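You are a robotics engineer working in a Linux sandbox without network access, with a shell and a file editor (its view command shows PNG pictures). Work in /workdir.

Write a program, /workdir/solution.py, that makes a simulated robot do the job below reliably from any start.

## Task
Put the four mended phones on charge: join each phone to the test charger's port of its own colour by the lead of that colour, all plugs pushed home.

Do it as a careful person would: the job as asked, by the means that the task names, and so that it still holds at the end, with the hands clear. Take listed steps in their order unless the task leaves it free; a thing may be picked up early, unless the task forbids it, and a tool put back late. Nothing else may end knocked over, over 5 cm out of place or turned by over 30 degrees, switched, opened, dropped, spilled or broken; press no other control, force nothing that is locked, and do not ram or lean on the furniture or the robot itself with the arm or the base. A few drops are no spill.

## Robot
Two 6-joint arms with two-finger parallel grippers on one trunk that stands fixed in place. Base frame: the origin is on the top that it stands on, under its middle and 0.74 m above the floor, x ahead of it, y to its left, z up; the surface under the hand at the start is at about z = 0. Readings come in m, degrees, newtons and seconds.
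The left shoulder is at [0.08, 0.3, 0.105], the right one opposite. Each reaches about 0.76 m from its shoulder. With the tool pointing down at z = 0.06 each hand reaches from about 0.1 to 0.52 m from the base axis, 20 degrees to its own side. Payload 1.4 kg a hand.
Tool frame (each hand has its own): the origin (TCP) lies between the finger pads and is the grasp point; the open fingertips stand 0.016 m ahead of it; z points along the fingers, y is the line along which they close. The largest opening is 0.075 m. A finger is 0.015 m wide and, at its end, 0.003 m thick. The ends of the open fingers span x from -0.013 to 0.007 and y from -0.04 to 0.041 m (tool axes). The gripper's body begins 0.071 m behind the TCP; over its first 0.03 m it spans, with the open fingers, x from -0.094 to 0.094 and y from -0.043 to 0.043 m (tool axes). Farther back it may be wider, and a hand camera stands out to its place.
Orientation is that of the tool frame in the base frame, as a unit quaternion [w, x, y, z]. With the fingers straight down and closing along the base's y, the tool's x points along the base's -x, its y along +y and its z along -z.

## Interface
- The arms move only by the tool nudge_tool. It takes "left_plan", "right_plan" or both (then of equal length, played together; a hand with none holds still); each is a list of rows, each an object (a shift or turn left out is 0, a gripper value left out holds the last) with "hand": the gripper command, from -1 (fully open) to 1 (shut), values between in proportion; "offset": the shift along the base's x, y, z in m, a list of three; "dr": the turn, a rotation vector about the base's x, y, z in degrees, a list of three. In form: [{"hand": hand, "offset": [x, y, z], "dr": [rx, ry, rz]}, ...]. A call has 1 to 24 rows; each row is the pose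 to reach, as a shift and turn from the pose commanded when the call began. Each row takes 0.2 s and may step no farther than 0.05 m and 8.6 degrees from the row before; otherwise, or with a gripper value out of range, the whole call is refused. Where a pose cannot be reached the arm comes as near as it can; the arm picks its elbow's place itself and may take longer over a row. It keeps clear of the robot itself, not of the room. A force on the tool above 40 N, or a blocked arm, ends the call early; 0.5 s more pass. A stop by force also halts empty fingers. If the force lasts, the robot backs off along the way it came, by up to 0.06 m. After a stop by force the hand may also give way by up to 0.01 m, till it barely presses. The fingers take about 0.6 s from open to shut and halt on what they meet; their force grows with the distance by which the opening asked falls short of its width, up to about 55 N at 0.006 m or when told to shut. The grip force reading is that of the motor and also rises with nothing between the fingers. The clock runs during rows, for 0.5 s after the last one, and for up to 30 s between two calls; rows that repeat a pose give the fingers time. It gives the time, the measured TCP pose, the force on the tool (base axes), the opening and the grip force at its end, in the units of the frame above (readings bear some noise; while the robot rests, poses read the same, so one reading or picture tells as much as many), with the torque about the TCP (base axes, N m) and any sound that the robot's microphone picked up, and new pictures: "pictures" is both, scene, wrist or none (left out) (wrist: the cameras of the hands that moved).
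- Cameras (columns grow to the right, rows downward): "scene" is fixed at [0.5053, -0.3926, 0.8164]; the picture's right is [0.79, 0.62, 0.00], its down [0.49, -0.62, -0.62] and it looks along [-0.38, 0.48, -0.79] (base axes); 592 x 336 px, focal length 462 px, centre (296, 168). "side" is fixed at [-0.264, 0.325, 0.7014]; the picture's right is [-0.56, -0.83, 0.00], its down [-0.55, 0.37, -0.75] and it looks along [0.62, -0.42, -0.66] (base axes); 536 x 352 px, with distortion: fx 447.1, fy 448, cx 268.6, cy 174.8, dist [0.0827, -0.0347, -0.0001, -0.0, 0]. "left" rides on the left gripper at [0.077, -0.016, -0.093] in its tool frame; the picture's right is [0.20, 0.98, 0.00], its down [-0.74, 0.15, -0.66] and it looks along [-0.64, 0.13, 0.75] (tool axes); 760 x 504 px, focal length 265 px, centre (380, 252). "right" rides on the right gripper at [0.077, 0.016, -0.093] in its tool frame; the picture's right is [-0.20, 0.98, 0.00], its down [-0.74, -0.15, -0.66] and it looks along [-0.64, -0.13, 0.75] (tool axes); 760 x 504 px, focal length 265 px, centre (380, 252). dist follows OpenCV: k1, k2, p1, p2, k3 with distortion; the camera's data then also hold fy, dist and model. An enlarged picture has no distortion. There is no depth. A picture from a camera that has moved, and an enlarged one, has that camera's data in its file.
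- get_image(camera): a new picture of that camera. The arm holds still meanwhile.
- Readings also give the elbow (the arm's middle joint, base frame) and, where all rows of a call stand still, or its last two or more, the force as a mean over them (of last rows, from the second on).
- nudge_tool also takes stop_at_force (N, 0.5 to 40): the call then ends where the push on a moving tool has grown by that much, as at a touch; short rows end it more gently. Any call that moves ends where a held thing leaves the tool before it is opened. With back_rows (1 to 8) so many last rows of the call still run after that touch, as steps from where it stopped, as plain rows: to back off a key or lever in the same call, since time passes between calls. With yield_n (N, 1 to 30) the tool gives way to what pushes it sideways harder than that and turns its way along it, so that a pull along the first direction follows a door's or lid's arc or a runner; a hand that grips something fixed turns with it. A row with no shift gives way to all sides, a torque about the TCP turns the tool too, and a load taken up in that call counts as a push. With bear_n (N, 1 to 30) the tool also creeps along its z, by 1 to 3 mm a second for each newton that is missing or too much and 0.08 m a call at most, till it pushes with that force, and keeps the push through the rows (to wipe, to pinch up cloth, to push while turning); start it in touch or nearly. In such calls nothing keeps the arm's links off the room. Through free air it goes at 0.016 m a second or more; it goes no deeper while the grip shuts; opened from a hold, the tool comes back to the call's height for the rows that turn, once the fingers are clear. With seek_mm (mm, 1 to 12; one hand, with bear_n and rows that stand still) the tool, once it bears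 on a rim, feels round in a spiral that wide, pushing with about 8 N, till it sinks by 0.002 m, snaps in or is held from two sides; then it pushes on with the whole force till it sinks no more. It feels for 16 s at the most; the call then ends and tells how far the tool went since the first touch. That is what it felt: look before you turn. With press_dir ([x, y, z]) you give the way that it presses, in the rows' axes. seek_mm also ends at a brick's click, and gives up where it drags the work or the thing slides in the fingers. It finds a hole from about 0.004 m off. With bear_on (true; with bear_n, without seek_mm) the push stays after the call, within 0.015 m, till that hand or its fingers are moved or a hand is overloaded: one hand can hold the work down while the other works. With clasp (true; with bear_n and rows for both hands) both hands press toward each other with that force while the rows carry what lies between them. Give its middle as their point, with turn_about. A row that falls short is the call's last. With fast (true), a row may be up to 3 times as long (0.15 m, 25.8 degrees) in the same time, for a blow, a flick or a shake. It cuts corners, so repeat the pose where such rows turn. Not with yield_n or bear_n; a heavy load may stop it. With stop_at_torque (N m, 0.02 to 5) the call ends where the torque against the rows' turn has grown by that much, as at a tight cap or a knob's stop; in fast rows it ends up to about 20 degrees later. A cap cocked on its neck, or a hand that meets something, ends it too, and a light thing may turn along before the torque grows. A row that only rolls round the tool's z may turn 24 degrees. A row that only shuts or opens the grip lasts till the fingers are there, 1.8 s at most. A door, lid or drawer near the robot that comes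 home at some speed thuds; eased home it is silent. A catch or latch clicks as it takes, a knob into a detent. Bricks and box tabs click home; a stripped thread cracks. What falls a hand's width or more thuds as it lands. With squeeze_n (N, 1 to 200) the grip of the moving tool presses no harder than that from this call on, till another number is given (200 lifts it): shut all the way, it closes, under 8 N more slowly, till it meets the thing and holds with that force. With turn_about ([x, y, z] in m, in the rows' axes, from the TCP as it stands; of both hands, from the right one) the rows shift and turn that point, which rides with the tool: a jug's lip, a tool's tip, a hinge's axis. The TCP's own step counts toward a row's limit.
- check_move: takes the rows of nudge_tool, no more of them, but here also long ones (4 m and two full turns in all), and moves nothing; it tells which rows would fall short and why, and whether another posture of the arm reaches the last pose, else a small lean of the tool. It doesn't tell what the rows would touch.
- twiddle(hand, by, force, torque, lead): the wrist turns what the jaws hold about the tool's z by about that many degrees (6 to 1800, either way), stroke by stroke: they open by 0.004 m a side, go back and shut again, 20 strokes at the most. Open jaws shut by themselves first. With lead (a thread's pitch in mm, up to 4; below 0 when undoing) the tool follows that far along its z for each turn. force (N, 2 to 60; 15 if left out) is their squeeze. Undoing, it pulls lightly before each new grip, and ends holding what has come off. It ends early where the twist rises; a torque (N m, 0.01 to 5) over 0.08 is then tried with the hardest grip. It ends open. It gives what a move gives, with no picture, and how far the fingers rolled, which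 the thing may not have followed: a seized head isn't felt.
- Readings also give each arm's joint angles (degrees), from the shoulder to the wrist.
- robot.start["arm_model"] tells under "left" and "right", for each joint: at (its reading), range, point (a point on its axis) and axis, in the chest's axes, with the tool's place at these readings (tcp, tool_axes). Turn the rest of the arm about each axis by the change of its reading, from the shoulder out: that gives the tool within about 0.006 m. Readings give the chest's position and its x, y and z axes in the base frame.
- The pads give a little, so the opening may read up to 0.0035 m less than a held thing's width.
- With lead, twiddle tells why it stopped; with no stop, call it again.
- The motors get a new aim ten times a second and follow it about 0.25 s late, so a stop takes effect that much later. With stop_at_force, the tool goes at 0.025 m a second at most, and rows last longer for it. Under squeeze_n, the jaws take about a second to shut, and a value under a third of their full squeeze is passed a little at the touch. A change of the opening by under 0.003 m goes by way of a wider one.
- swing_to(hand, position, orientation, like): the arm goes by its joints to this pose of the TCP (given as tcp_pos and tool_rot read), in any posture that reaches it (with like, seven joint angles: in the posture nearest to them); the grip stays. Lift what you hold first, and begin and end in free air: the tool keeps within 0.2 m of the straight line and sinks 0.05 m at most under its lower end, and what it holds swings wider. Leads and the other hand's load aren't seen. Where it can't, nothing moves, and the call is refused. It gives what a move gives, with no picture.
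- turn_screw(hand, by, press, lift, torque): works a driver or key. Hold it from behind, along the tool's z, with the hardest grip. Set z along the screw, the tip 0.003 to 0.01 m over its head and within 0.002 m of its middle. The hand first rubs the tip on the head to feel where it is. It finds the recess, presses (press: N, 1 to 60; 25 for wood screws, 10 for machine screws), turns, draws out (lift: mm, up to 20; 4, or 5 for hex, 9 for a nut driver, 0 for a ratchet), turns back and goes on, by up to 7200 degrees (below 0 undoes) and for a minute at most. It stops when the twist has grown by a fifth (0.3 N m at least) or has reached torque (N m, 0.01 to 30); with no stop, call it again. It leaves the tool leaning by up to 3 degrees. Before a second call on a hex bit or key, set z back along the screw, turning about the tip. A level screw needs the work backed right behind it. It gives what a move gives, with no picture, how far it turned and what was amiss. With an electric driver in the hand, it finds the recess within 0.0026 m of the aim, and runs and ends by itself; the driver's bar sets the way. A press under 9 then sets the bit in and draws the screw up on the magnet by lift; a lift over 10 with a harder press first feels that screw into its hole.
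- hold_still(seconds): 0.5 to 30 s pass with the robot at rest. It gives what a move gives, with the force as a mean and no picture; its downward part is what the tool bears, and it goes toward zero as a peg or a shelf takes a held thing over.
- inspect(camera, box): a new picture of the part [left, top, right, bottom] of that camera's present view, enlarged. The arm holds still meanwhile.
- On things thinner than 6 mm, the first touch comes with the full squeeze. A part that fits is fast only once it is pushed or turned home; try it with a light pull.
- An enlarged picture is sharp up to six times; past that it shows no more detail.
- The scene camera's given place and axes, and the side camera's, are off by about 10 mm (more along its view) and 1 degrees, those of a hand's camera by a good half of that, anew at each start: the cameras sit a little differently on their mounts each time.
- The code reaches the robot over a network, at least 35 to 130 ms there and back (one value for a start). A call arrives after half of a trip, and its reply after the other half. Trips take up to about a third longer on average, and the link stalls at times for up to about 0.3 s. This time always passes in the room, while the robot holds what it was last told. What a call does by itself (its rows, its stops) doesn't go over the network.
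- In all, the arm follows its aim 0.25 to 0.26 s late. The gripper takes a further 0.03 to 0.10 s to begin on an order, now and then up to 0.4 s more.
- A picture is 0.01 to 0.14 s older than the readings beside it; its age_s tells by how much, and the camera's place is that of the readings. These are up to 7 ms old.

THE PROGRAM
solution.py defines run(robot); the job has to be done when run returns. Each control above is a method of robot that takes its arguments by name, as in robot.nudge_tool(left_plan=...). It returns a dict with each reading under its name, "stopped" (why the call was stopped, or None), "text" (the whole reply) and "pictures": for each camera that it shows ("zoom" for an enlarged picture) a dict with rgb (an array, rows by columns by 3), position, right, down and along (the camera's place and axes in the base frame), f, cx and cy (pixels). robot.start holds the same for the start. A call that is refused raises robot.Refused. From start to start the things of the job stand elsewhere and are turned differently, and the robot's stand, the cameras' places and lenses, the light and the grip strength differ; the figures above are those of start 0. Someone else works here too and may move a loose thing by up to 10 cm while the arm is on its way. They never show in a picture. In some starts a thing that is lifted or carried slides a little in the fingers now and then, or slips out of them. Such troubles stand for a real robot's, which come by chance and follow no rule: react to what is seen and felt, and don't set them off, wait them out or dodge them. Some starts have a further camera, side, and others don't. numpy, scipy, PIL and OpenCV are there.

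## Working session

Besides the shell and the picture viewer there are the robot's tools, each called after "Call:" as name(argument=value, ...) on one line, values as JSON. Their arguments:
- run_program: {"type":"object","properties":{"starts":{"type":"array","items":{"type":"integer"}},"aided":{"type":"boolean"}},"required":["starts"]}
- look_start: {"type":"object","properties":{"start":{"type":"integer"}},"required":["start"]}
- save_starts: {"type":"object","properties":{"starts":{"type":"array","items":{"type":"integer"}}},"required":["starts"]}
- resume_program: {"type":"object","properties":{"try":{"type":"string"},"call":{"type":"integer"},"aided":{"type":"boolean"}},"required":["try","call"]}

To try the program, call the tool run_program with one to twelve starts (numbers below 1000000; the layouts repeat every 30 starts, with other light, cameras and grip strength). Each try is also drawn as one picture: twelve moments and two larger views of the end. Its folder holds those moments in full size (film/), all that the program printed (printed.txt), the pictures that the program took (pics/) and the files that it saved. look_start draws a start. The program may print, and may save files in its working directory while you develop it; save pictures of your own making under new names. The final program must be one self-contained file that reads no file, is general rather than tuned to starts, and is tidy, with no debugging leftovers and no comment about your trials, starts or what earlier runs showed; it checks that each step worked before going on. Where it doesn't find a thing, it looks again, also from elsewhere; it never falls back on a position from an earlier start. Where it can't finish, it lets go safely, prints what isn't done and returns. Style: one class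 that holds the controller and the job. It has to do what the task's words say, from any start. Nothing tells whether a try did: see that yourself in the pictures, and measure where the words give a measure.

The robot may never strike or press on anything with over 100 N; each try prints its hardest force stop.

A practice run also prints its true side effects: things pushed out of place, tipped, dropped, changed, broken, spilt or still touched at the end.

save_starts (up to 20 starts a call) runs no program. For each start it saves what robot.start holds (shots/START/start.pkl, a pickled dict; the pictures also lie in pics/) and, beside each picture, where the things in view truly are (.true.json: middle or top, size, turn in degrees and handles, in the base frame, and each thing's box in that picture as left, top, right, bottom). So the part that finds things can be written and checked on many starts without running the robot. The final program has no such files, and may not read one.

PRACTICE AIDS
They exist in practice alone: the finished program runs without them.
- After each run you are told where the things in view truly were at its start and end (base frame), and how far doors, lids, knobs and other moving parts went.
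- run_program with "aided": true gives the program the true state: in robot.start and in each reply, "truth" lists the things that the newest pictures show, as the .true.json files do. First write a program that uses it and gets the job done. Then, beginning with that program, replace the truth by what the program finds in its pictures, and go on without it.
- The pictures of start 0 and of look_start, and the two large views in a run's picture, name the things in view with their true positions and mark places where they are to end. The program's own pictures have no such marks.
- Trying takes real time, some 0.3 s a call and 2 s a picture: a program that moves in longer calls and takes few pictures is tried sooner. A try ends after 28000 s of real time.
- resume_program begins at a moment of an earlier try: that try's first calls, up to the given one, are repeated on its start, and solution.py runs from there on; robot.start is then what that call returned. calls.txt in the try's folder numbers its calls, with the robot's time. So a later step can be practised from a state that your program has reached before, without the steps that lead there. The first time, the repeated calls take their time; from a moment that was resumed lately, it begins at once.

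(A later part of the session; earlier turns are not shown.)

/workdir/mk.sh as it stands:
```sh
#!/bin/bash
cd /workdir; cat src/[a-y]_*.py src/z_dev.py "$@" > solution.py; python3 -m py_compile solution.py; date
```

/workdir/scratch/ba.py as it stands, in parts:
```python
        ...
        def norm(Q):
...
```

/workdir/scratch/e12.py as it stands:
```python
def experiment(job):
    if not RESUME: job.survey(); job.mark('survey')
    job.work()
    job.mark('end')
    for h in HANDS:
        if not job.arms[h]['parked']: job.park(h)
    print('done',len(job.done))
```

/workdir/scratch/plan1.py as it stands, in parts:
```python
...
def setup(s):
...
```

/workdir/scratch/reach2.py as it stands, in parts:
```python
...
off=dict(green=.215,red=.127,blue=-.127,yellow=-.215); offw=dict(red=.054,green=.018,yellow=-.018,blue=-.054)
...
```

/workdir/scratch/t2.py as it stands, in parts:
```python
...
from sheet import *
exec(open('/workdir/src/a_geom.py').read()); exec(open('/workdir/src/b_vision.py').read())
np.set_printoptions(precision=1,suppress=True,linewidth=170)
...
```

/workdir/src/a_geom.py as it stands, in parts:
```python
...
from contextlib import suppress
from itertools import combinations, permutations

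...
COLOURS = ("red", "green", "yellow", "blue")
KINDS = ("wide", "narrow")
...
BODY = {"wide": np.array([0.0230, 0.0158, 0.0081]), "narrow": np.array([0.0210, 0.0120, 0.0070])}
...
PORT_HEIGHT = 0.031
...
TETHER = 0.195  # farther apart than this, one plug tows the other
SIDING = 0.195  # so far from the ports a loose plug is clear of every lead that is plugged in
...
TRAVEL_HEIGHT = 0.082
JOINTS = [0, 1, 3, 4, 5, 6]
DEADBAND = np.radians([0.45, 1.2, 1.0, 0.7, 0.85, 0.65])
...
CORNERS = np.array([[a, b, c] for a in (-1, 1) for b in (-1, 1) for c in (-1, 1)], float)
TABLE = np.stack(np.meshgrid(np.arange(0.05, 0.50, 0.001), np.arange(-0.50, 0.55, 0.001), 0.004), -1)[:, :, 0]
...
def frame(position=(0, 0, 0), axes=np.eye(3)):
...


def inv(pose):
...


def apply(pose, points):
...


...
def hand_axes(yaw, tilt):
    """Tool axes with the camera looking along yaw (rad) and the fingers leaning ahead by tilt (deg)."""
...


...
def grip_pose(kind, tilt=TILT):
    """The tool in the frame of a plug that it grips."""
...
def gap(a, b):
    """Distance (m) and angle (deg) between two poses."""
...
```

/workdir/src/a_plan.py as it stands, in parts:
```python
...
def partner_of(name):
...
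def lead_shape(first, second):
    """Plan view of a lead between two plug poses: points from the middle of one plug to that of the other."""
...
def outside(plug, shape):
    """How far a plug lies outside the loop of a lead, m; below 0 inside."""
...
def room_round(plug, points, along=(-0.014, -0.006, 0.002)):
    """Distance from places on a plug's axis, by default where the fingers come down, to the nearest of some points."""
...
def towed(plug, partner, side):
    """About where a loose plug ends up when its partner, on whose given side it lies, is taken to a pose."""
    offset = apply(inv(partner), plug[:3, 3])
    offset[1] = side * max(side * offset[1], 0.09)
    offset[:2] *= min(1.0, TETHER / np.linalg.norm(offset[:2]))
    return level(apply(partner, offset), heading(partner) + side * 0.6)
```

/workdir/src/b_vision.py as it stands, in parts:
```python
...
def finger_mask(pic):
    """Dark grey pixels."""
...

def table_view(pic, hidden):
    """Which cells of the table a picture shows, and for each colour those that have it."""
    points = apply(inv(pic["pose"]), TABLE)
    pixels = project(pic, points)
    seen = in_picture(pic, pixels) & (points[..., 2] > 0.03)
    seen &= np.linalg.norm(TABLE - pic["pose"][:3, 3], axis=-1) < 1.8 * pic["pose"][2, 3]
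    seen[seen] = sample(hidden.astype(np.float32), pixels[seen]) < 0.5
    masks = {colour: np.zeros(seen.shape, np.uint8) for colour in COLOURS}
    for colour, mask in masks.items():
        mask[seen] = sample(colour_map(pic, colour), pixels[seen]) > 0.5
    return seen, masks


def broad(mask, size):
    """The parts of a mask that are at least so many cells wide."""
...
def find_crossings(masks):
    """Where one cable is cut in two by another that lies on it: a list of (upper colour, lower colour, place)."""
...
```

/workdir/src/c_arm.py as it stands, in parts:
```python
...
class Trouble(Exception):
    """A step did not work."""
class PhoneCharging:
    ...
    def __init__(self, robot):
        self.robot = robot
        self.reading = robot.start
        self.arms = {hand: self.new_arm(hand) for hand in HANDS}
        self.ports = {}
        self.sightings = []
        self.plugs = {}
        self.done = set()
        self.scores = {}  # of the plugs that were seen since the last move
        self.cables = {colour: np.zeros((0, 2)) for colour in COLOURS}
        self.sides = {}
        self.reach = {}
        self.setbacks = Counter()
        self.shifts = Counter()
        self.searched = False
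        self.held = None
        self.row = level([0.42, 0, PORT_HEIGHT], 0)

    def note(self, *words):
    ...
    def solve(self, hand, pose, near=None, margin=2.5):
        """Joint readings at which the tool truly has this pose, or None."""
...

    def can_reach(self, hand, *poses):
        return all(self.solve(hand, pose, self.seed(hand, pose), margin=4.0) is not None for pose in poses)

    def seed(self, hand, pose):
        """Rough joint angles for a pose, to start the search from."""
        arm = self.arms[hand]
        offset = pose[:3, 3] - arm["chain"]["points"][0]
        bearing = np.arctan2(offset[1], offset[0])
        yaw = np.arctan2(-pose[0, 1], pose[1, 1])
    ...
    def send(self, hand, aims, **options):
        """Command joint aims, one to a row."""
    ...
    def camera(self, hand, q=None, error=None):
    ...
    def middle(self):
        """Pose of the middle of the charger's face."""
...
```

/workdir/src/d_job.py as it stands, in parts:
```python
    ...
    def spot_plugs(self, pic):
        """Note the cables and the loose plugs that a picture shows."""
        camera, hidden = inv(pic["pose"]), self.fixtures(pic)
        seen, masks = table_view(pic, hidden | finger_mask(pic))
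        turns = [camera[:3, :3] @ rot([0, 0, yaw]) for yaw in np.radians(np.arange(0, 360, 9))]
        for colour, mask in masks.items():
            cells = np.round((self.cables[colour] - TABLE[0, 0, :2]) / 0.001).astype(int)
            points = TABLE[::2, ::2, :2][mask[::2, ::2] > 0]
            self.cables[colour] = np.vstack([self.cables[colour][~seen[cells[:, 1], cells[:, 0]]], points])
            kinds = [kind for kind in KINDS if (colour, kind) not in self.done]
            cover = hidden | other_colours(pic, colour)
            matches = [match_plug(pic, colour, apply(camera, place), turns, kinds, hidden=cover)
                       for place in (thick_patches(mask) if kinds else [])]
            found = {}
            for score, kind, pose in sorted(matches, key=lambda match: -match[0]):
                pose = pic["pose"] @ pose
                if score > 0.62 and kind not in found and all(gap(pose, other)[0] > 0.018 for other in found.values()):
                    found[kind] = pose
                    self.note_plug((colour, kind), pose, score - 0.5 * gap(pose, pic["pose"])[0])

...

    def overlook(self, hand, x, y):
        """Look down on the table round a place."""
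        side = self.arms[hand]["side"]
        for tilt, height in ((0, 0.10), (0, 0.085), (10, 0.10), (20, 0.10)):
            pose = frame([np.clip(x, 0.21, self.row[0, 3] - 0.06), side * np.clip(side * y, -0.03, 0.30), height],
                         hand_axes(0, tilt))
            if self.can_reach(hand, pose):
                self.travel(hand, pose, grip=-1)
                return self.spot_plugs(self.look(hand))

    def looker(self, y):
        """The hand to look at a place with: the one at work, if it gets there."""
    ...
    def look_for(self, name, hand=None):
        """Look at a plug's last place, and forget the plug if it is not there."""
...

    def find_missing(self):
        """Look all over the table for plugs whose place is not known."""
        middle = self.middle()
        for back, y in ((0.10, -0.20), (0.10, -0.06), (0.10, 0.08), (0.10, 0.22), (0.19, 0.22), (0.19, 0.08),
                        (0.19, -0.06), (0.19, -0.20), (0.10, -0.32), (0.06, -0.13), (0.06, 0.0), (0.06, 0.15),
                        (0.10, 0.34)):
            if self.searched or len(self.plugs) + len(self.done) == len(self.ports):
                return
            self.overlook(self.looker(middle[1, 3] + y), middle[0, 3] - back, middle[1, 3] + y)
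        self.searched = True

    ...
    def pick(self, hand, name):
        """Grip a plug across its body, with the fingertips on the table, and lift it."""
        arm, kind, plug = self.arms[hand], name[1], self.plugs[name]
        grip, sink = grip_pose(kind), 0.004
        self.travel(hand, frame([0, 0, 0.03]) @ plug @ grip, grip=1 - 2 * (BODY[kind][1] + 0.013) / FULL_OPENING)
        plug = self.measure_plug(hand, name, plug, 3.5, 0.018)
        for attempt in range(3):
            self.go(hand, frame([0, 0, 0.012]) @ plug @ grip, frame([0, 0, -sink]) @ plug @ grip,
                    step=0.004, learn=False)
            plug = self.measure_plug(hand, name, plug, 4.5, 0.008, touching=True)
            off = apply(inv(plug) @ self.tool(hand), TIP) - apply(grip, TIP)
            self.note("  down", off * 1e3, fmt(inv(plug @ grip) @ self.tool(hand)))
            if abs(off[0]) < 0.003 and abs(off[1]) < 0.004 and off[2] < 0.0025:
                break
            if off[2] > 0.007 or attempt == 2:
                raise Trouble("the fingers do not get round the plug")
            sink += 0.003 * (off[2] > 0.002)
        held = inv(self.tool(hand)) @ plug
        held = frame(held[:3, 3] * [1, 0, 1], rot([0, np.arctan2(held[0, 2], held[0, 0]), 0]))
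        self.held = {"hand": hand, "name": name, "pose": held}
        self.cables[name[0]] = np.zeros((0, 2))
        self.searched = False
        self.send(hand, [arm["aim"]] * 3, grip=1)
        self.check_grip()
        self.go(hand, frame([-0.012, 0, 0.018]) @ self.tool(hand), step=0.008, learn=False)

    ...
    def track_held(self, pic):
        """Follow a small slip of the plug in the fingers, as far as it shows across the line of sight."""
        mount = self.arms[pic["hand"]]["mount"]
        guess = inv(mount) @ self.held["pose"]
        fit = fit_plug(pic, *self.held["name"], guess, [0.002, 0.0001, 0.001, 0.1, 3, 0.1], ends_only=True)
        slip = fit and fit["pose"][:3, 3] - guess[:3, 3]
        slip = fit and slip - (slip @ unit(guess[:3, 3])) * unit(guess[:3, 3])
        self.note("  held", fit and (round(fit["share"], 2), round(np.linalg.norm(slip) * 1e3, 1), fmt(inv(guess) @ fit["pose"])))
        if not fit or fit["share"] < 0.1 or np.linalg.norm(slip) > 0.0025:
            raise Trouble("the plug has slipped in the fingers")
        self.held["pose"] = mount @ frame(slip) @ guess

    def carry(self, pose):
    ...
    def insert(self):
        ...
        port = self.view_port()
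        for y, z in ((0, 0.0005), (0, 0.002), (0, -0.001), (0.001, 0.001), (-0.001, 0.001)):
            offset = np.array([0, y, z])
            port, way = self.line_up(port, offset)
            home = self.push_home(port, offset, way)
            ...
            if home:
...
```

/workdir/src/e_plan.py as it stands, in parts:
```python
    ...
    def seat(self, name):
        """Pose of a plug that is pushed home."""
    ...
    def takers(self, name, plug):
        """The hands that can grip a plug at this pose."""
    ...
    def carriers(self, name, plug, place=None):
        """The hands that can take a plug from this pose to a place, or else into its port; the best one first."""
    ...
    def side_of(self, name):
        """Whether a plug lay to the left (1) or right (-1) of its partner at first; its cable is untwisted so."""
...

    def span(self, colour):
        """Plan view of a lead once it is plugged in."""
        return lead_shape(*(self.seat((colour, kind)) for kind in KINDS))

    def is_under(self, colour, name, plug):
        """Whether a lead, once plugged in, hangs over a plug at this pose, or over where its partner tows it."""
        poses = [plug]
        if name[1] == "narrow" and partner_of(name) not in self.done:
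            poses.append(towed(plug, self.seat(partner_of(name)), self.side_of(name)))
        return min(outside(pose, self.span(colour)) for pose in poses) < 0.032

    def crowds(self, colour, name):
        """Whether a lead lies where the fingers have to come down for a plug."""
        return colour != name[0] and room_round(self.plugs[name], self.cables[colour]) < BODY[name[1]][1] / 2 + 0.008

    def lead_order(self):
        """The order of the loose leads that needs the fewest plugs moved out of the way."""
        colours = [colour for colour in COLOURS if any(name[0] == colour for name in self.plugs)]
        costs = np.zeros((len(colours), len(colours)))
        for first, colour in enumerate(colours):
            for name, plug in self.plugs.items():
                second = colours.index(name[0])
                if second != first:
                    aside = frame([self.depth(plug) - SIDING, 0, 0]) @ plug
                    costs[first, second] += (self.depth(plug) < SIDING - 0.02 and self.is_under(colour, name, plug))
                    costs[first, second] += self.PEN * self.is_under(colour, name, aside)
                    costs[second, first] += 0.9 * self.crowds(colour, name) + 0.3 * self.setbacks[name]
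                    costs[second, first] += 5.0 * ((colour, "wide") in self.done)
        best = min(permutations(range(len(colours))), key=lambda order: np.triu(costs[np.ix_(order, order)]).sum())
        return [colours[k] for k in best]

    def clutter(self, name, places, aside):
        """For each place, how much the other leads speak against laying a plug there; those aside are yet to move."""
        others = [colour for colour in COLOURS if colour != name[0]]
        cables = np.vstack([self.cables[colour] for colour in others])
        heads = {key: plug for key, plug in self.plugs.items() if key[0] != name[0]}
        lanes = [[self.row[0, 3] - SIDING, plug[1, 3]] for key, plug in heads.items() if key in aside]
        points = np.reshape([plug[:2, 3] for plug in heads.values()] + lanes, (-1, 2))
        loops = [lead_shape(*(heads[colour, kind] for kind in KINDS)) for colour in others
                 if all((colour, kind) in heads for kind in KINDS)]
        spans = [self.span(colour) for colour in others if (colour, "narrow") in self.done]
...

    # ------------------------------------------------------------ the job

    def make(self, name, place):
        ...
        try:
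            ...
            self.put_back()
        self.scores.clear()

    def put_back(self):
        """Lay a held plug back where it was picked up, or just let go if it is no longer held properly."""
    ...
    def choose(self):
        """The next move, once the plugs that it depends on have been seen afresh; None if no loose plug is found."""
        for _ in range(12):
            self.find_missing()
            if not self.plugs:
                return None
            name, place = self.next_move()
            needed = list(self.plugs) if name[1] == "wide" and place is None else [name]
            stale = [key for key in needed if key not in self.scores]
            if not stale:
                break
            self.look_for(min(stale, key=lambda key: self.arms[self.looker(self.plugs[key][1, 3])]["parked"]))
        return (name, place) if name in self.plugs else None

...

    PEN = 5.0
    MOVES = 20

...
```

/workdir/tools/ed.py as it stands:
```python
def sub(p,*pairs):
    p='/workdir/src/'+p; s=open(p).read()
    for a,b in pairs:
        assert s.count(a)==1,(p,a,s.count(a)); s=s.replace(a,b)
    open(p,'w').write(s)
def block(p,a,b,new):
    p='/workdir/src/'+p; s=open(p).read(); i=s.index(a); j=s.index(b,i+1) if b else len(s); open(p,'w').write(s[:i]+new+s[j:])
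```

```bash
cd /workdir && python3 - <<'EOF'
exec(open('tools/ed.py').read())
sub('c_arm.py',
('''    def can_reach(self, hand, *poses):
        return all(self.solve(hand, pose, self.seed(hand, pose), margin=4.0) is not None for pose in poses)
''','''    def can_reach(self, hand, *poses):
        """Whether a hand gets to the poses with its upper arm and its camera clear of the trunk."""
        for pose in poses:
            q = self.solve(hand, pose, self.seed(hand, pose), margin=4.0)
            if q is None or q[1] * np.cos(q[0]) < LEAN_BACK or np.linalg.norm(self.camera(hand, q)[:2, 3]) < 0.07:
                return False
        return True
'''),
("        self.sides = {}\n","        self.crossings = []\n        self.traced = set()  # the leads whose bend was seen since the last move\n        self.sides = {}\n"))
sub('a_geom.py',("JOINTS = [0,","LEAN_BACK = np.radians(-24)  # of the upper arm, before it meets the trunk\nJOINTS = [0,"))
sub('d_job.py',
("        seen, masks = table_view(pic, hidden | finger_mask(pic))\n",
 """        seen, masks = table_view(pic, hidden | (broad(finger_mask(pic), 13) > 0))
        inner = cv2.erode(seen.astype(np.uint8), np.ones((21, 21), np.uint8))
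        self.crossings = [crossing for crossing in self.crossings if not inner[cells_of(crossing[2])]]
        self.crossings += find_crossings(masks)
        self.note("   crossings", [(u, l, (p * 1e3).round().tolist()) for u, l, p in self.crossings])
"""),
("""            cells = np.round((self.cables[colour] - TABLE[0, 0, :2]) / 0.001).astype(int)
""",""),
("[~seen[cells[:, 1], cells[:, 0]]]","[~seen[cells_of(self.cables[colour])]]"),
('''    def overlook(self, hand, x, y):
        """Look down on the table round a place."""
        side = self.arms[hand]["side"]
        for tilt, height in ((0, 0.10), (0, 0.085), (10, 0.10), (20, 0.10)):
            pose = frame([np.clip(x, 0.21, self.row[0, 3] - 0.06), side * np.clip(side * y, -0.03, 0.30), height],
                         hand_axes(0, tilt))
            if self.can_reach(hand, pose):
''','''    def overlook(self, hand, x, y, least_tilt=0):
        """Look down on the table round a place; with the fingers leaning back the view reaches nearer to the trunk."""
        side = self.arms[hand]["side"]
        place = [np.clip(x, 0.20, self.row[0, 3] - 0.06), side * np.clip(side * y, -0.03, 0.30)]
        for tilt, height in product(range(least_tilt, 21, 10), (0.10, 0.085)):
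            pose = frame([*place, height], hand_axes(0, tilt))
            if self.can_reach(hand, pose):
'''),
('''    def find_missing(self):''','''    def trace(self, colour):
        """Look at the bend of a lead, for other leads that lie on it."""
        self.traced.add(colour)
        ends = [self.seat(name) if name in self.done else self.plugs.get(name) for name in product([colour], KINDS)]
        if all(end is not None for end in ends):
            shape = lead_shape(*ends)
            x, y = shape[len(shape) // 2]
            self.overlook(self.looker(y), x + 0.07, y, least_tilt=-20)

    def find_missing(self):'''),
("""        grip, sink = grip_pose(kind), 0.004
""","""        grip = grip_pose(kind)
        sink = np.interp(np.linalg.norm(plug[:2, 3] - arm["chain"]["points"][0, :2]), [0.2, 0.32], [0.0015, 0.004])
"""),
("            sink += 0.003 * (off[2] > 0.002)\n","            sink += min(sink, 0.003) * (off[2] > 0.0025)\n"),
("""        self.searched = False
        self.send(hand, [arm["aim"]] * 3, grip=1)
""","""        self.crossings = [crossing for crossing in self.crossings if name[0] not in crossing[:2]]
        self.searched = False
        with suppress(Trouble):
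            self.send(hand, [arm["aim"]] * 3, grip=1)
        self.note("  shut", self.reading.get(hand + "_mean force"))
"""),
('''        if not fit or fit["share"] < 0.1 or np.linalg.norm(slip) > 0.0025:
            raise Trouble("the plug has slipped in the fingers")
        self.held["pose"] = mount @ frame(slip) @ guess
''','''        if fit and fit["share"] > 0.1:
            if np.linalg.norm(slip) > 0.0025:
                raise Trouble("the plug has slipped in the fingers")
            self.held["pose"] = mount @ frame(slip) @ guess
'''),
('''        for y, z in ((0, 0.0005), (0, 0.002), (0, -0.001), (0.001, 0.001), (-0.001, 0.001)):
            offset = np.array([0, y, z])
''','''        for y, z in ((0.4, 1.7), (1.3, 1.9), (0.3, 0.3), (-0.8, 1.7), (0.6, 3.2)):
            offset = np.array([0, y * self.arms[hand]["side"], z]) / 1000
'''))
sub('a_geom.py',("import combinations, permutations","import combinations, permutations, product"))
sub('b_vision.py',("def table_view(",'''def cells_of(points):
    """Indices into TABLE of points on the table."""
    return tuple(np.round((np.asarray(points) - TABLE[0, 0, :2]) / 0.001).astype(int).T[::-1])


def table_view('''))
block('e_plan.py','    def span(self, colour):','    # ------------------------------------------------------------ the job','''    def span(self, colour):
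        """Plan view of a lead once it is plugged in."""
        if colour not in self.spans:
            self.spans[colour] = lead_shape(*(self.seat((colour, kind)) for kind in KINDS))
        return self.spans[colour]

    def is_opposite(self, colour, other):
        """Whether a lead's narrow plug lay on the side that faces away from the phone of the given other colour."""
        across = self.ports[other, "narrow"][1, 3] - self.ports[colour, "wide"][1, 3]
        return self.side_of((colour, "narrow")) * across < 0

    def is_crossed(self, colour):
        """Whether a lead's narrow plug has to be carried over its own cable, which then sweeps the table."""
        return self.is_opposite(colour, colour)

    def lies_on(self, upper, lower):
        return any(crossing[:2] == (upper, lower) for crossing in self.crossings)

    def is_under(self, colour, name, plug):
        """Whether a lead, once plugged in, hangs over a plug at this pose, or over where its partner tows it."""
        poses = [plug]
        if name[1] == "narrow" and partner_of(name) not in self.done:
            poses.append(towed(plug, self.seat(partner_of(name)), self.side_of(name)))
        return self.depth(plug) < SIDING - 0.02 and min(outside(pose, self.span(colour)) for pose in poses) < 0.032

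    def in_the_way(self, colour, name):
        """Whether a plug has to be laid aside before a lead is plugged in."""
        caught = self.is_crossed(colour) and self.lies_on(name[0], colour)
        return name[0] != colour and (caught or self.is_under(colour, name, self.plugs[name]))

    def crowds(self, colour, name):
        """Whether a lead lies where the fingers have to come down for a plug."""
        return colour != name[0] and room_round(self.plugs[name], self.cables[colour]) < BODY[name[1]][1] / 2 + 0.008

    def loose(self):
        return [colour for colour in COLOURS if any(name[0] == colour for name in self.plugs)]

    def lead_order(self):
        """The order of the loose leads that needs the fewest and the easiest moves out of the way."""
        colours = self.loose()
        costs = np.zeros((len(colours), len(colours)))  # of taking the row's lead before the column's
        for (k, colour), (name, plug) in product(enumerate(colours), self.plugs.items()):
            own = colours.index(name[0])
            if own == k:
                continue
            if self.in_the_way(colour, name):
                aside = frame([self.depth(plug) - SIDING, 0, 0]) @ plug
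                costs[k, own] += 1.0 + 1.0 * self.lies_on(colour, name[0]) + 0.5 * (not self.takers(name, aside))
            costs[k, own] += 4.0 * (self.is_crossed(name[0]) and not self.is_opposite(name[0], colour))
            costs[own, k] += 0.9 * self.crowds(colour, name) + 0.3 * self.setbacks[name]
            costs[own, k] += 10.0 * ((colour, "wide") in self.done)
        best = min(permutations(range(len(colours))), key=lambda order: np.triu(costs[np.ix_(order, order)]).sum())
        return [colours[k] for k in best]

    def clutter(self, name, places, order, aside):
        """For each place, how much the other leads speak against laying a plug there; those aside are yet to move."""
        others = [colour for colour in COLOURS if colour != name[0]]
        cables = np.vstack([self.cables[colour] for colour in others])
        sweepers = np.vstack([self.cables[colour] for colour in others if colour in order and self.is_crossed(colour)]
                             + [np.zeros((0, 2))])
        heads = {key: plug for key, plug in self.plugs.items() if key[0] != name[0]}
        lanes = [[self.row[0, 3] - SIDING, plug[1, 3]] for key, plug in heads.items() if key in aside]
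        points = np.reshape([plug[:2, 3] for plug in heads.values()] + lanes, (-1, 2))
        loops = [lead_shape(*(heads[colour, kind] for kind in KINDS)) for colour in others
                 if all((colour, kind) in heads for kind in KINDS)]
        spans = [self.span(colour) for colour in others if (colour, "narrow") in self.done]
        earlier = order[:order.index(name[0])]
        return np.array([
            np.interp(room_round(place, cables, (-0.02, -0.005, 0.01)), [0.008, 0.02, 0.04], [1.5, 0.4, 0])
            + np.interp(room_round(place, points, np.arange(-0.08, 0.01, 0.01)), [0.015, 0.045], [2.5, 0])
            + np.interp(room_round(place, sweepers, np.arange(-0.12, 0.01, 0.01)), [0.01, 0.03], [2.5, 0])
            + 1.0 * any(outside(place, loop) < 0 for loop in loops)
            + 6.0 * any(outside(place, span) < 0.03 for span in spans)
            + sum(3.0 if k else 10.0 for k, colour in enumerate(earlier) if self.is_under(colour, name, place))
            for place in places])

    def resting_place(self, name, order, aside):
        """The best place to lay a plug out of the way, on its own side of its partner: (cost, pose or None)."""
        plug, partner, side = self.plugs[name], partner_of(name), self.side_of(name)
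        other = self.seat(partner) if partner in self.done else self.plugs.get(partner)
        across, choices = np.arange(-0.30, 0.33, 0.01), []
        for depth in (0.09, 0.125, 0.16, SIDING, SIDING + 0.02):
            places = [self.middle() @ frame([-depth, y, BODY[name[1]][2] / 2 - PORT_HEIGHT]) for y in across]
            costs = self.clutter(name, places, order, aside)
            y = np.array([place[1, 3] for place in places])
            if partner in aside:
                costs += np.interp(y - side * 0.06, y, costs + 15 * np.abs(y - other[1, 3]), 9, 9)
            for cost, place in zip(costs + 15 * np.abs(y - plug[1, 3]), places):
                cost += 5.0 * abs(depth - self.depth(plug)) + 3.0 * (gap(place, plug)[0] < 0.03)
                if other is not None:
                    cost += np.interp(side * apply(inv(other), place[:3, 3])[1], [0.0, 0.03, 0.055], [6, 2, 0])
                    cost += 30 * max(0.0, gap(place, other)[0] - TETHER)
                choices.append((cost, place))
        for cost, place in sorted(choices, key=lambda choice: choice[0]):
            if self.carriers(name, plug, place) and (partner not in self.done or self.carriers(name, place)):
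                return cost, place
        return np.inf, None

    def next_move(self):
        """The next move: (name of a plug, place to lay it or None to plug it in)."""
        order = self.lead_order()
        name = next((order[0], kind) for kind in KINDS if (order[0], kind) in self.plugs)
        aside = [key for key in self.plugs if self.shifts[key] < 3 and self.in_the_way(name[0], key)]
        if not aside or all(any(self.crowds(colour, key) for colour in order) for key in aside):
            first = aside[0] if aside else name
            crowd = [key for key in self.plugs if self.crowds(key[0], first) and self.shifts[key] < 2
                     and not any(self.crowds(colour, key) for colour in order)]
            aside = sorted(crowd, key=lambda key: gap(self.plugs[key], self.plugs[first])[0])[:1] or aside
        if not aside and not self.carriers(name, self.plugs[name]):
            aside = [name]
        self.note("PLAN", order, aside)
        moves = []
        for key in aside:
            cost, place = self.resting_place(key, order, aside)
            cost += self.setbacks[key] + 1.5 * self.shifts[key]
            cost += sum(5.0 * self.crowds(colour, key) + 4.0 * self.lies_on(colour, key[0]) for colour in order)
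            moves += [(cost, key, place)] * (place is not None)
        return min(moves, key=lambda move: move[0])[1:] if moves else (name, None)

''')
sub('c_arm.py',("        self.sides = {}\n","        self.sides = {}\n        self.spans = {}\n"))
sub('e_plan.py',("        self.scores.clear()\n","        self.scores.clear()\n        self.traced.clear()\n"),
('''        for _ in range(12):
            self.find_missing()
            if not self.plugs:
                return None
            name, place = self.next_move()
            needed = list(self.plugs) if name[1] == "wide" and place is None else [name]
            stale = [key for key in needed if key not in self.scores]
            if not stale:
                break
            self.look_for(min(stale, key=lambda key: self.arms[self.looker(self.plugs[key][1, 3])]["parked"]))
''','''        for _ in range(14):
            self.find_missing()
            if not self.plugs:
                return None
            name, place = self.next_move()
            needed = list(self.plugs) if name[1] == "wide" and place is None else [name]
            stale = [key for key in needed if key not in self.scores]
            bends = [colour for colour in self.loose() if colour not in self.traced and self.is_crossed(colour)
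                     and len(self.loose()) > 1 and (colour == name[0] or place is not None)]
            if stale:
                self.look_for(min(stale, key=lambda key: self.arms[self.looker(self.plugs[key][1, 3])]["parked"]))
            elif bends:
                self.trace(bends[0])
            else:
                break
'''),("    PEN = 5.0\n",""))
EOF
cat > scratch/plan2.py <<'EOF'
exec(open('/workdir/scratch/plan1.py').read().split("def cables")[0])
def curve(j,c):
    P=[j.seat((c,k)) if (c,k) in j.done else j.plugs[c,k] for k in KINDS]
    pts=lead_shape(*P); t=np.linspace(0,len(pts)-1,150); return P,np.c_[[np.interp(t,np.arange(len(pts)),pts[:,a]) for a in (0,1)]].T
def cables(j,rank):
    cv={}
    for c in COLOURS:
        P,cv[c]=curve(j,c); j.cables[c]=np.vstack([cv[c]]+[apply(p,CORNERS*[.012,.007,0])[:,:2] for p in P])
    j.crossings=[(a,b,None) for a in COLOURS for b in COLOURS if rank[a]>rank[b] and cdist(cv[a],cv[b]).min()<0.002]
rank0=dict(zip(sys.argv[1].split(','),range(4)))
for s in map(int,sys.argv[2:]):
    j,fx,cy=setup(s); out=[]; t0=time.time(); rank={c:rank0[c[0]] for c in COLOURS}
    cables(j,rank); out.append(str([a[0]+'/'+b[0] for a,b,_ in j.crossings]))
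    for i in range(20):
        if not j.plugs: break
        cables(j,rank); name,place=j.next_move(); p=partner_of(name); rank[name[0]]=10+i
        if place is None:
            out.append(f"{name[0][0].upper()}{name[1][0]}"); j.done.add(name); j.plugs.pop(name)
            if p in j.plugs: j.plugs[p]=towed(j.plugs[p],j.seat(name),j.side_of(p))
        else:
            out.append(f"{name[0][0]}{name[1][0]}({(j.plugs[name][1,3]-cy)*1e3:.0f}>{(place[1,3]-cy)*1e3:.0f},{j.depth(place)*1e3:.0f})"); j.plugs[name]=place; j.shifts[name]+=1
    print(s,len(out)-1,*out,f'{time.time()-t0:.0f}s',flush=True)
EOF
(python3 scratch/plan2.py g,y,r,b $(seq 0 14) > scratch/p1.txt 2>&1 & python3 scratch/plan2.py g,y,r,b $(seq 15 29) > scratch/p2.txt 2>&1; wait); cat scratch/p1.txt scratch/p2.txt
```

```text
0 15 ['b/g'] yn(74>90,160) rw(141>140,215) rn(204>230,90) bw(-79>-60,195) bw(-60>-30,195) bw(-30>-30,160) gw(-121>-100,90) Gw Gn Bw Bn Yw Yn Rw Rn 4s
1 11 [] rw(209>190,125) yw(28>30,215) yn(89>90,160) Gw Gn Bw Bn Yw Yn Rw Rn 1s
2 12 ['b/g'] yw(31>30,160) yn(96>100,160) rw(174>160,160) gw(-51>-20,90) Gw Gn Bw Bn Yw Yn Rw Rn 2s
3 11 ['y/g'] rw(171>170,160) yw(29>-40,215) yn(122>20,215) Gw Gn Bw Bn Yw Yn Rw Rn 1s
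4 10 ['r/y'] yw(69>70,215) yn(136>130,215) Gw Gn Yw Yn Rw Rn Bw Bn 1s
5 12 [] yn(125>90,160) yw(64>30,125) rw(134>140,160) rn(206>210,125) Gw Gn Bw Bn Yw Yn Rw Rn 2s
6 17 ['r/g'] rn(135>180,215) yw(90>110,160) yn(161>140,160) rn(180>250,125) rn(250>280,125) gw(69>190,90) Gw Gn Bw Bn rw(67>70,195) rw(70>60,160) rw(60>70,195) Yw Yn Rw Rn 4s
7 10 ['r/y'] yn(182>160,215) yw(112>100,160) Gw Gn Bw Bn Yw Yn Rw Rn 1s
8 10 [] yn(76>70,160) yw(6>10,125) Gw Gn Yw Yn Rw Rn Bw Bn 1s
9 14 [] rw(181>200,160) yw(75>80,160) yn(144>140,160) bw(-65>30,125) bn(-132>-150,215) bw(30>-90,215) Gw Gn Yw Yn Rw Rn Bw Bn 2s
10 11 [] rw(172>170,160) yn(60>90,160) yw(-10>30,125) Gw Gn Bw Bn Yw Yn Rw Rn 1s
11 11 [] yn(117>110,160) yw(46>40,125) rw(205>190,125) Gw Gn Bw Bn Yw Yn Rw Rn 1s
12 10 [] bw(-173>-170,160) gn(-89>-100,160) Yw Yn Rw Rn Gw Gn Bw Bn 1s
13 10 [] yw(91>50,160) yn(163>110,160) Gw Gn Bw Bn Yw Yn Rw Rn 0s
14 9 [] gn(-77>-80,160) Yw Yn Rw Rn Gw Gn Bw Bn 0s
15 12 [] yw(34>30,125) rw(145>130,160) rn(213>230,90) Gw Gn Bw Bn Yw yn(98>80,160) Yn Rw Rn 2s
16 15 ['r/y'] gw(-13>-20,160) gn(-77>-80,160) rn(258>280,90) rn(280>280,125) rn(280>280,90) yn(178>230,90) Yw yn(168>140,125) Yn Rw Rn Gw Gn Bw Bn 2s
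17 11 ['r/y'] rw(157>80,215) yw(48>50,160) yn(107>290,215) Gw Gn Bw Bn Yw Yn Rw Rn 2s
18 10 [] gn(-105>-100,195) gw(-34>-40,160) Yw Yn Rw Rn Gw Gn Bw Bn 1s
19 12 [] gw(-24>-30,160) gn(-92>-90,160) bw(-137>-140,160) bn(-208>-210,160) Yw Yn Rw Rn Gw Gn Bw Bn 2s
20 12 ['y/g'] bw(-194>-190,125) gn(-9>-90,160) gw(63>130,215) gn(-90>70,215) Yw Yn Rw Rn Gw Gn Bw Bn 1s
21 11 ['y/g'] rw(191>190,125) yn(99>130,160) yw(32>70,160) Gw Gn Bw Bn Yw Yn Rw Rn 1s
22 12 [] yn(99>100,160) yw(32>30,160) rw(146>150,160) rn(211>210,125) Gw Gn Bw Bn Yw Yn Rw Rn 1s
23 14 ['y/g'] rn(220>220,160) rw(153>150,160) yn(62>60,215) yn(60>90,215) yn(90>60,215) gw(-18>100,90) Gw Gn Bw Bn Yw Yn Rw Rn 2s
24 10 [] yn(79>70,160) yw(11>10,125) Gw Gn Bw Bn Yw Yn Rw Rn 1s
25 12 [] rw(138>160,160) rn(210>240,90) yn(115>110,160) yw(43>50,160) Gw Gn Bw Bn Yw Yn Rw Rn 2s
26 11 ['y/g'] rw(185>180,160) yn(115>120,160) yw(54>60,160) Gw Gn Yw Yn Rw Rn Bw Bn 1s
27 13 ['r/y', 'b/g'] rn(140>160,215) bn(-237>-240,125) rw(68>-20,160) yn(104>100,160) yw(33>30,125) Gw Gn Bw Bn Yw Yn Rw Rn 2s
28 12 [] bw(-191>-190,125) gn(-116>-110,160) gw(-44>-40,125) Yw yn(124>120,90) Yn Rw Rn Gw Gn Bw Bn 1s
29 10 [] yn(70>70,160) rw(186>190,125) Gw Gn Bw Bn Yw Yn Rw Rn 1s
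```

```bash
cd /workdir && python3 - <<'EOF'
exec(open('tools/ed.py').read())
sub('a_plan.py',("    offset[:2] *= min(","    offset[0] += 0.04\n    offset[:2] *= min("))
sub('e_plan.py',
('''    def lies_on(self, upper, lower):
        return any(crossing[:2] == (upper, lower) for crossing in self.crossings)

    def is_under(self, colour, name, plug):
        """Whether a lead, once plugged in, hangs over a plug at this pose, or over where its partner tows it."""
        poses = [plug]
        if name[1] == "narrow" and partner_of(name) not in self.done:
            poses.append(towed(plug, self.seat(partner_of(name)), self.side_of(name)))
        return self.depth(plug) < SIDING - 0.02 and min(outside(pose, self.span(colour)) for pose in poses) < 0.032
''','''    def overlaps(self, upper, lower):
        """The places where one lead lies on another."""
        return [place for *pair, place in self.crossings if pair == [upper, lower]]

    def headroom(self, colour, name, plug):
        """How far a lead, once plugged in, stays from a plug at this pose, and from where its partner tows it."""
        poses = [plug]
        if name[1] == "narrow" and partner_of(name) not in self.done and self.is_crossed(name[0]):
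            poses.append(towed(plug, self.seat(partner_of(name)), self.side_of(name)))
        return min(outside(pose, self.span(colour)) for pose in poses) + 1.0 * (self.depth(plug) > SIDING - 0.02)

    def is_caught(self, colour, name):
        """Whether the cable of a plug, on that plug's half, lies on a lead that is to sweep the table."""
        plug, other = self.plugs[name], self.plugs.get(partner_of(name), self.plugs[name])
        lane = np.arange(-0.13, 0.01, 0.01)
        return self.is_crossed(colour) and any(room_round(plug, place, lane) < room_round(other, place, lane) + 0.02
                                               for place in self.overlaps(name[0], colour))
'''),
('''        caught = self.is_crossed(colour) and self.lies_on(name[0], colour)
        return name[0] != colour and (caught or self.is_under(colour, name, self.plugs[name]))
''','''        hung_over = self.headroom(colour, name, self.plugs[name]) < 0.032
        return name[0] != colour and (hung_over or self.is_caught(colour, name))
'''),
('''        """Whether a lead lies where the fingers have to come down for a plug."""
        return colour != name[0] and room_round(self.plugs[name], self.cables[colour]) < BODY[name[1]][1] / 2 + 0.008
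''','''        """Whether a lead lies where the fingers have to come down for a plug, other than right beneath it."""
        plug = self.plugs[name]
        beneath = any(room_round(plug, place) < 0.015 for place in self.overlaps(name[0], colour))
        return colour != name[0] and not beneath and room_round(plug, self.cables[colour]) < BODY[name[1]][1] / 2 + 0.008
'''),
("1.0 * self.lies_on(colour, name[0])","1.0 * bool(self.overlaps(colour, name[0]))"),
("            + sum(3.0 if k else 10.0 for k, colour in enumerate(earlier) if self.is_under(colour, name, place))\n",
 "            + sum(np.interp(self.headroom(colour, name, place), [0.034, 0.036, 0.08], [3 if k else 10, 1.5, 0])\n                  for k, colour in enumerate(earlier))\n"),
('''        self.note("PLAN", order, aside)
        moves = []
        for key in aside:
''','''        aside += [partner_of(key) for key in aside if self.is_caught(name[0], key) and partner_of(key) not in aside
                  and partner_of(key) in self.plugs and self.shifts[partner_of(key)] < 3]
        self.note("PLAN", order, aside)
        moves = []
        for key in aside:
'''),
('''            cost += self.setbacks[key] + 1.5 * self.shifts[key]
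            cost += sum(5.0 * self.crowds(colour, key) + 4.0 * self.lies_on(colour, key[0]) for colour in order)
''','''            cost += self.setbacks[key] + 1.5 * self.shifts[key] - 1.5 * self.in_the_way(name[0], key)
            cost += sum(5.0 * self.crowds(colour, key) + 4.0 * bool(self.overlaps(colour, key[0])) for colour in order)
'''))
s=open('scratch/plan2.py').read()
s=s.replace("(a,b,None) for","(a,b,cv[a][cdist(cv[a],cv[b]).min(1).argmin()]) for")
open('scratch/plan2.py','w').write(s)
EOF
cat > scratch/pp.sh <<'EOF'
cd /workdir; (python3 scratch/plan2.py $1 $(seq 0 14) > scratch/p1.txt 2>&1 & python3 scratch/plan2.py $1 $(seq 15 29) > scratch/p2.txt 2>&1; wait); cat scratch/p1.txt scratch/p2.txt | sed -E 's/([GYRB])w \1n/\1/g'
EOF
bash scratch/pp.sh g,y,r,b
```

```text
0 12 ['b/g'] yn(74>100,195) rw(141>140,215) rn(204>280,90) gw(-121>-110,90) G B Y R 3s
1 11 [] yw(28>30,215) yn(89>90,195) rw(209>140,195) G B Y R 1s
2 13 ['b/g'] yw(31>30,195) yn(96>100,195) rw(174>160,195) gn(-119>-190,90) Gw gn(-174>-170,160) Gn B Y R 2s
3 11 ['y/g'] rw(171>170,195) yw(29>-40,215) yn(122>20,215) G B Y R 1s
4 10 ['r/y'] yw(69>70,215) yn(136>130,215) G Y R B 1s
5 12 [] bw(-217>-220,160) gw(-21>-30,195) gn(-90>-90,195) Yw rw(134>130,160) Yn R G B 1s
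6 11 ['r/g'] yn(161>160,215) yw(90>-30,195) gw(69>100,90) G B Y R 1s
7 10 ['r/y'] yn(182>160,215) yw(112>100,195) G B Y R 1s
8 10 [] yn(76>70,195) yw(6>10,160) G Y R B 0s
9 13 [] rw(181>190,195) yw(75>80,195) yn(144>140,195) bw(-65>30,160) bn(-132>-160,215) G Y R B 1s
10 11 [] rw(172>160,195) yn(60>90,195) yw(-10>30,195) G B Y R 1s
11 11 [] yn(117>110,195) yw(46>50,195) rw(205>170,160) G B Y R 1s
12 10 [] bw(-173>-170,195) gn(-89>-120,195) Y R G B 1s
13 10 [] yn(163>150,195) yw(91>80,195) G B Y R 1s
14 9 [] gn(-77>-80,195) Y R G B 0s
15 12 [] yw(34>30,160) rw(145>130,195) rn(213>280,90) G B Yw yn(98>80,160) Yn R 1s
16 12 ['r/y'] gw(-13>-20,195) gn(-77>-80,195) rw(186>180,215) Yw yn(177>120,90) Yn R G B 1s
17 11 ['r/y'] rw(157>80,215) yw(48>40,195) yn(107>290,215) G B Y R 1s
18 10 [] gn(-105>-100,195) gw(-34>-30,195) Y R G B 1s
19 13 [] gw(-24>-30,195) gn(-92>-90,195) bw(-137>-140,195) bn(-208>-210,195) Yw yn(118>90,90) Yn R G B 2s
20 12 ['y/g'] yn(19>20,215) rn(207>190,195) rw(145>130,195) G bw(-194>-190,195) Y R B 1s
21 11 ['y/g'] rw(191>190,195) yn(99>130,195) yw(32>70,195) G B Y R 1s
22 11 [] bw(-191>-190,195) gn(-109>-110,195) gw(-41>-40,195) Y R G B 1s
23 12 ['y/g'] yn(62>60,215) rn(220>190,195) rw(153>130,195) gw(-18>30,90) G B Y R 1s
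24 10 [] yn(79>70,195) yw(11>10,160) G B Y R 0s
25 12 [] rw(138>160,195) yn(115>110,195) yw(43>50,195) rn(210>280,90) G B Y R 1s
26 11 ['y/g'] rw(185>180,195) yn(115>120,195) yw(54>60,195) G Y R B 1s
27 13 ['r/y', 'b/g'] rw(68>100,215) bn(-237>-240,125) rn(140>160,195) yw(33>-10,195) yn(104>50,195) G B Y R 2s
28 12 [] bw(-191>-190,195) gn(-116>-110,195) gw(-44>-40,195) Yw yn(124>120,90) Yn R G B 1s
29 10 [] yn(70>70,195) rw(186>190,195) G B Y R 0s
```

```bash
cd /workdir && python3 - <<'EOF'
exec(open('tools/ed.py').read())
sub('e_plan.py',("0.5 * (not self.takers(name, aside))","1.0 * (not self.takers(name, aside))"),
('''                     and not any(self.crowds(colour, key) for colour in order)]''','''                     and not any(self.crowds(colour, key) or self.overlaps(colour, key[0]) for colour in order)]'''))
EOF
python3 scratch/plan2.py g,y,r,b 0 2 6 16 23 25; ./mk.sh scratch/e12.py
```

```text
0 12 ['b/g'] bw(-79>-20,215) bn(-145>-160,215) gn(-193>-190,195) gw(-121>-110,195) Yw Yn Rw Rn Gw Gn Bw Bn 1s
2 13 ['b/g'] yw(31>30,195) yn(96>100,195) rw(174>160,195) bn(-141>-140,215) Gw gn(-119>-120,90) Gn Bw Bn Yw Yn Rw Rn 2s
6 13 ['r/g'] yn(161>160,215) yw(90>-30,195) rn(135>260,125) rn(260>290,125) rw(67>220,160) Gw Gn Bw Bn Yw Yn Rw Rn 2s
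16 12 ['r/y'] gw(-13>-20,195) gn(-77>-80,195) rw(186>180,215) Yw yn(177>120,90) Yn Rw Rn Gw Gn Bw Bn 1s
23 14 ['y/g'] yn(62>60,215) rn(220>190,195) rw(153>130,195) yn(60>30,215) yn(30>60,215) yw(-9>-10,215) Gw Gn Bw Bn Yw Yn Rw Rn 2s
25 12 [] rw(138>160,195) yn(115>110,195) yw(43>50,195) rn(210>280,90) Gw Gn Bw Bn Yw Yn Rw Rn 2s
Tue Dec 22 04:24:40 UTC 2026
```

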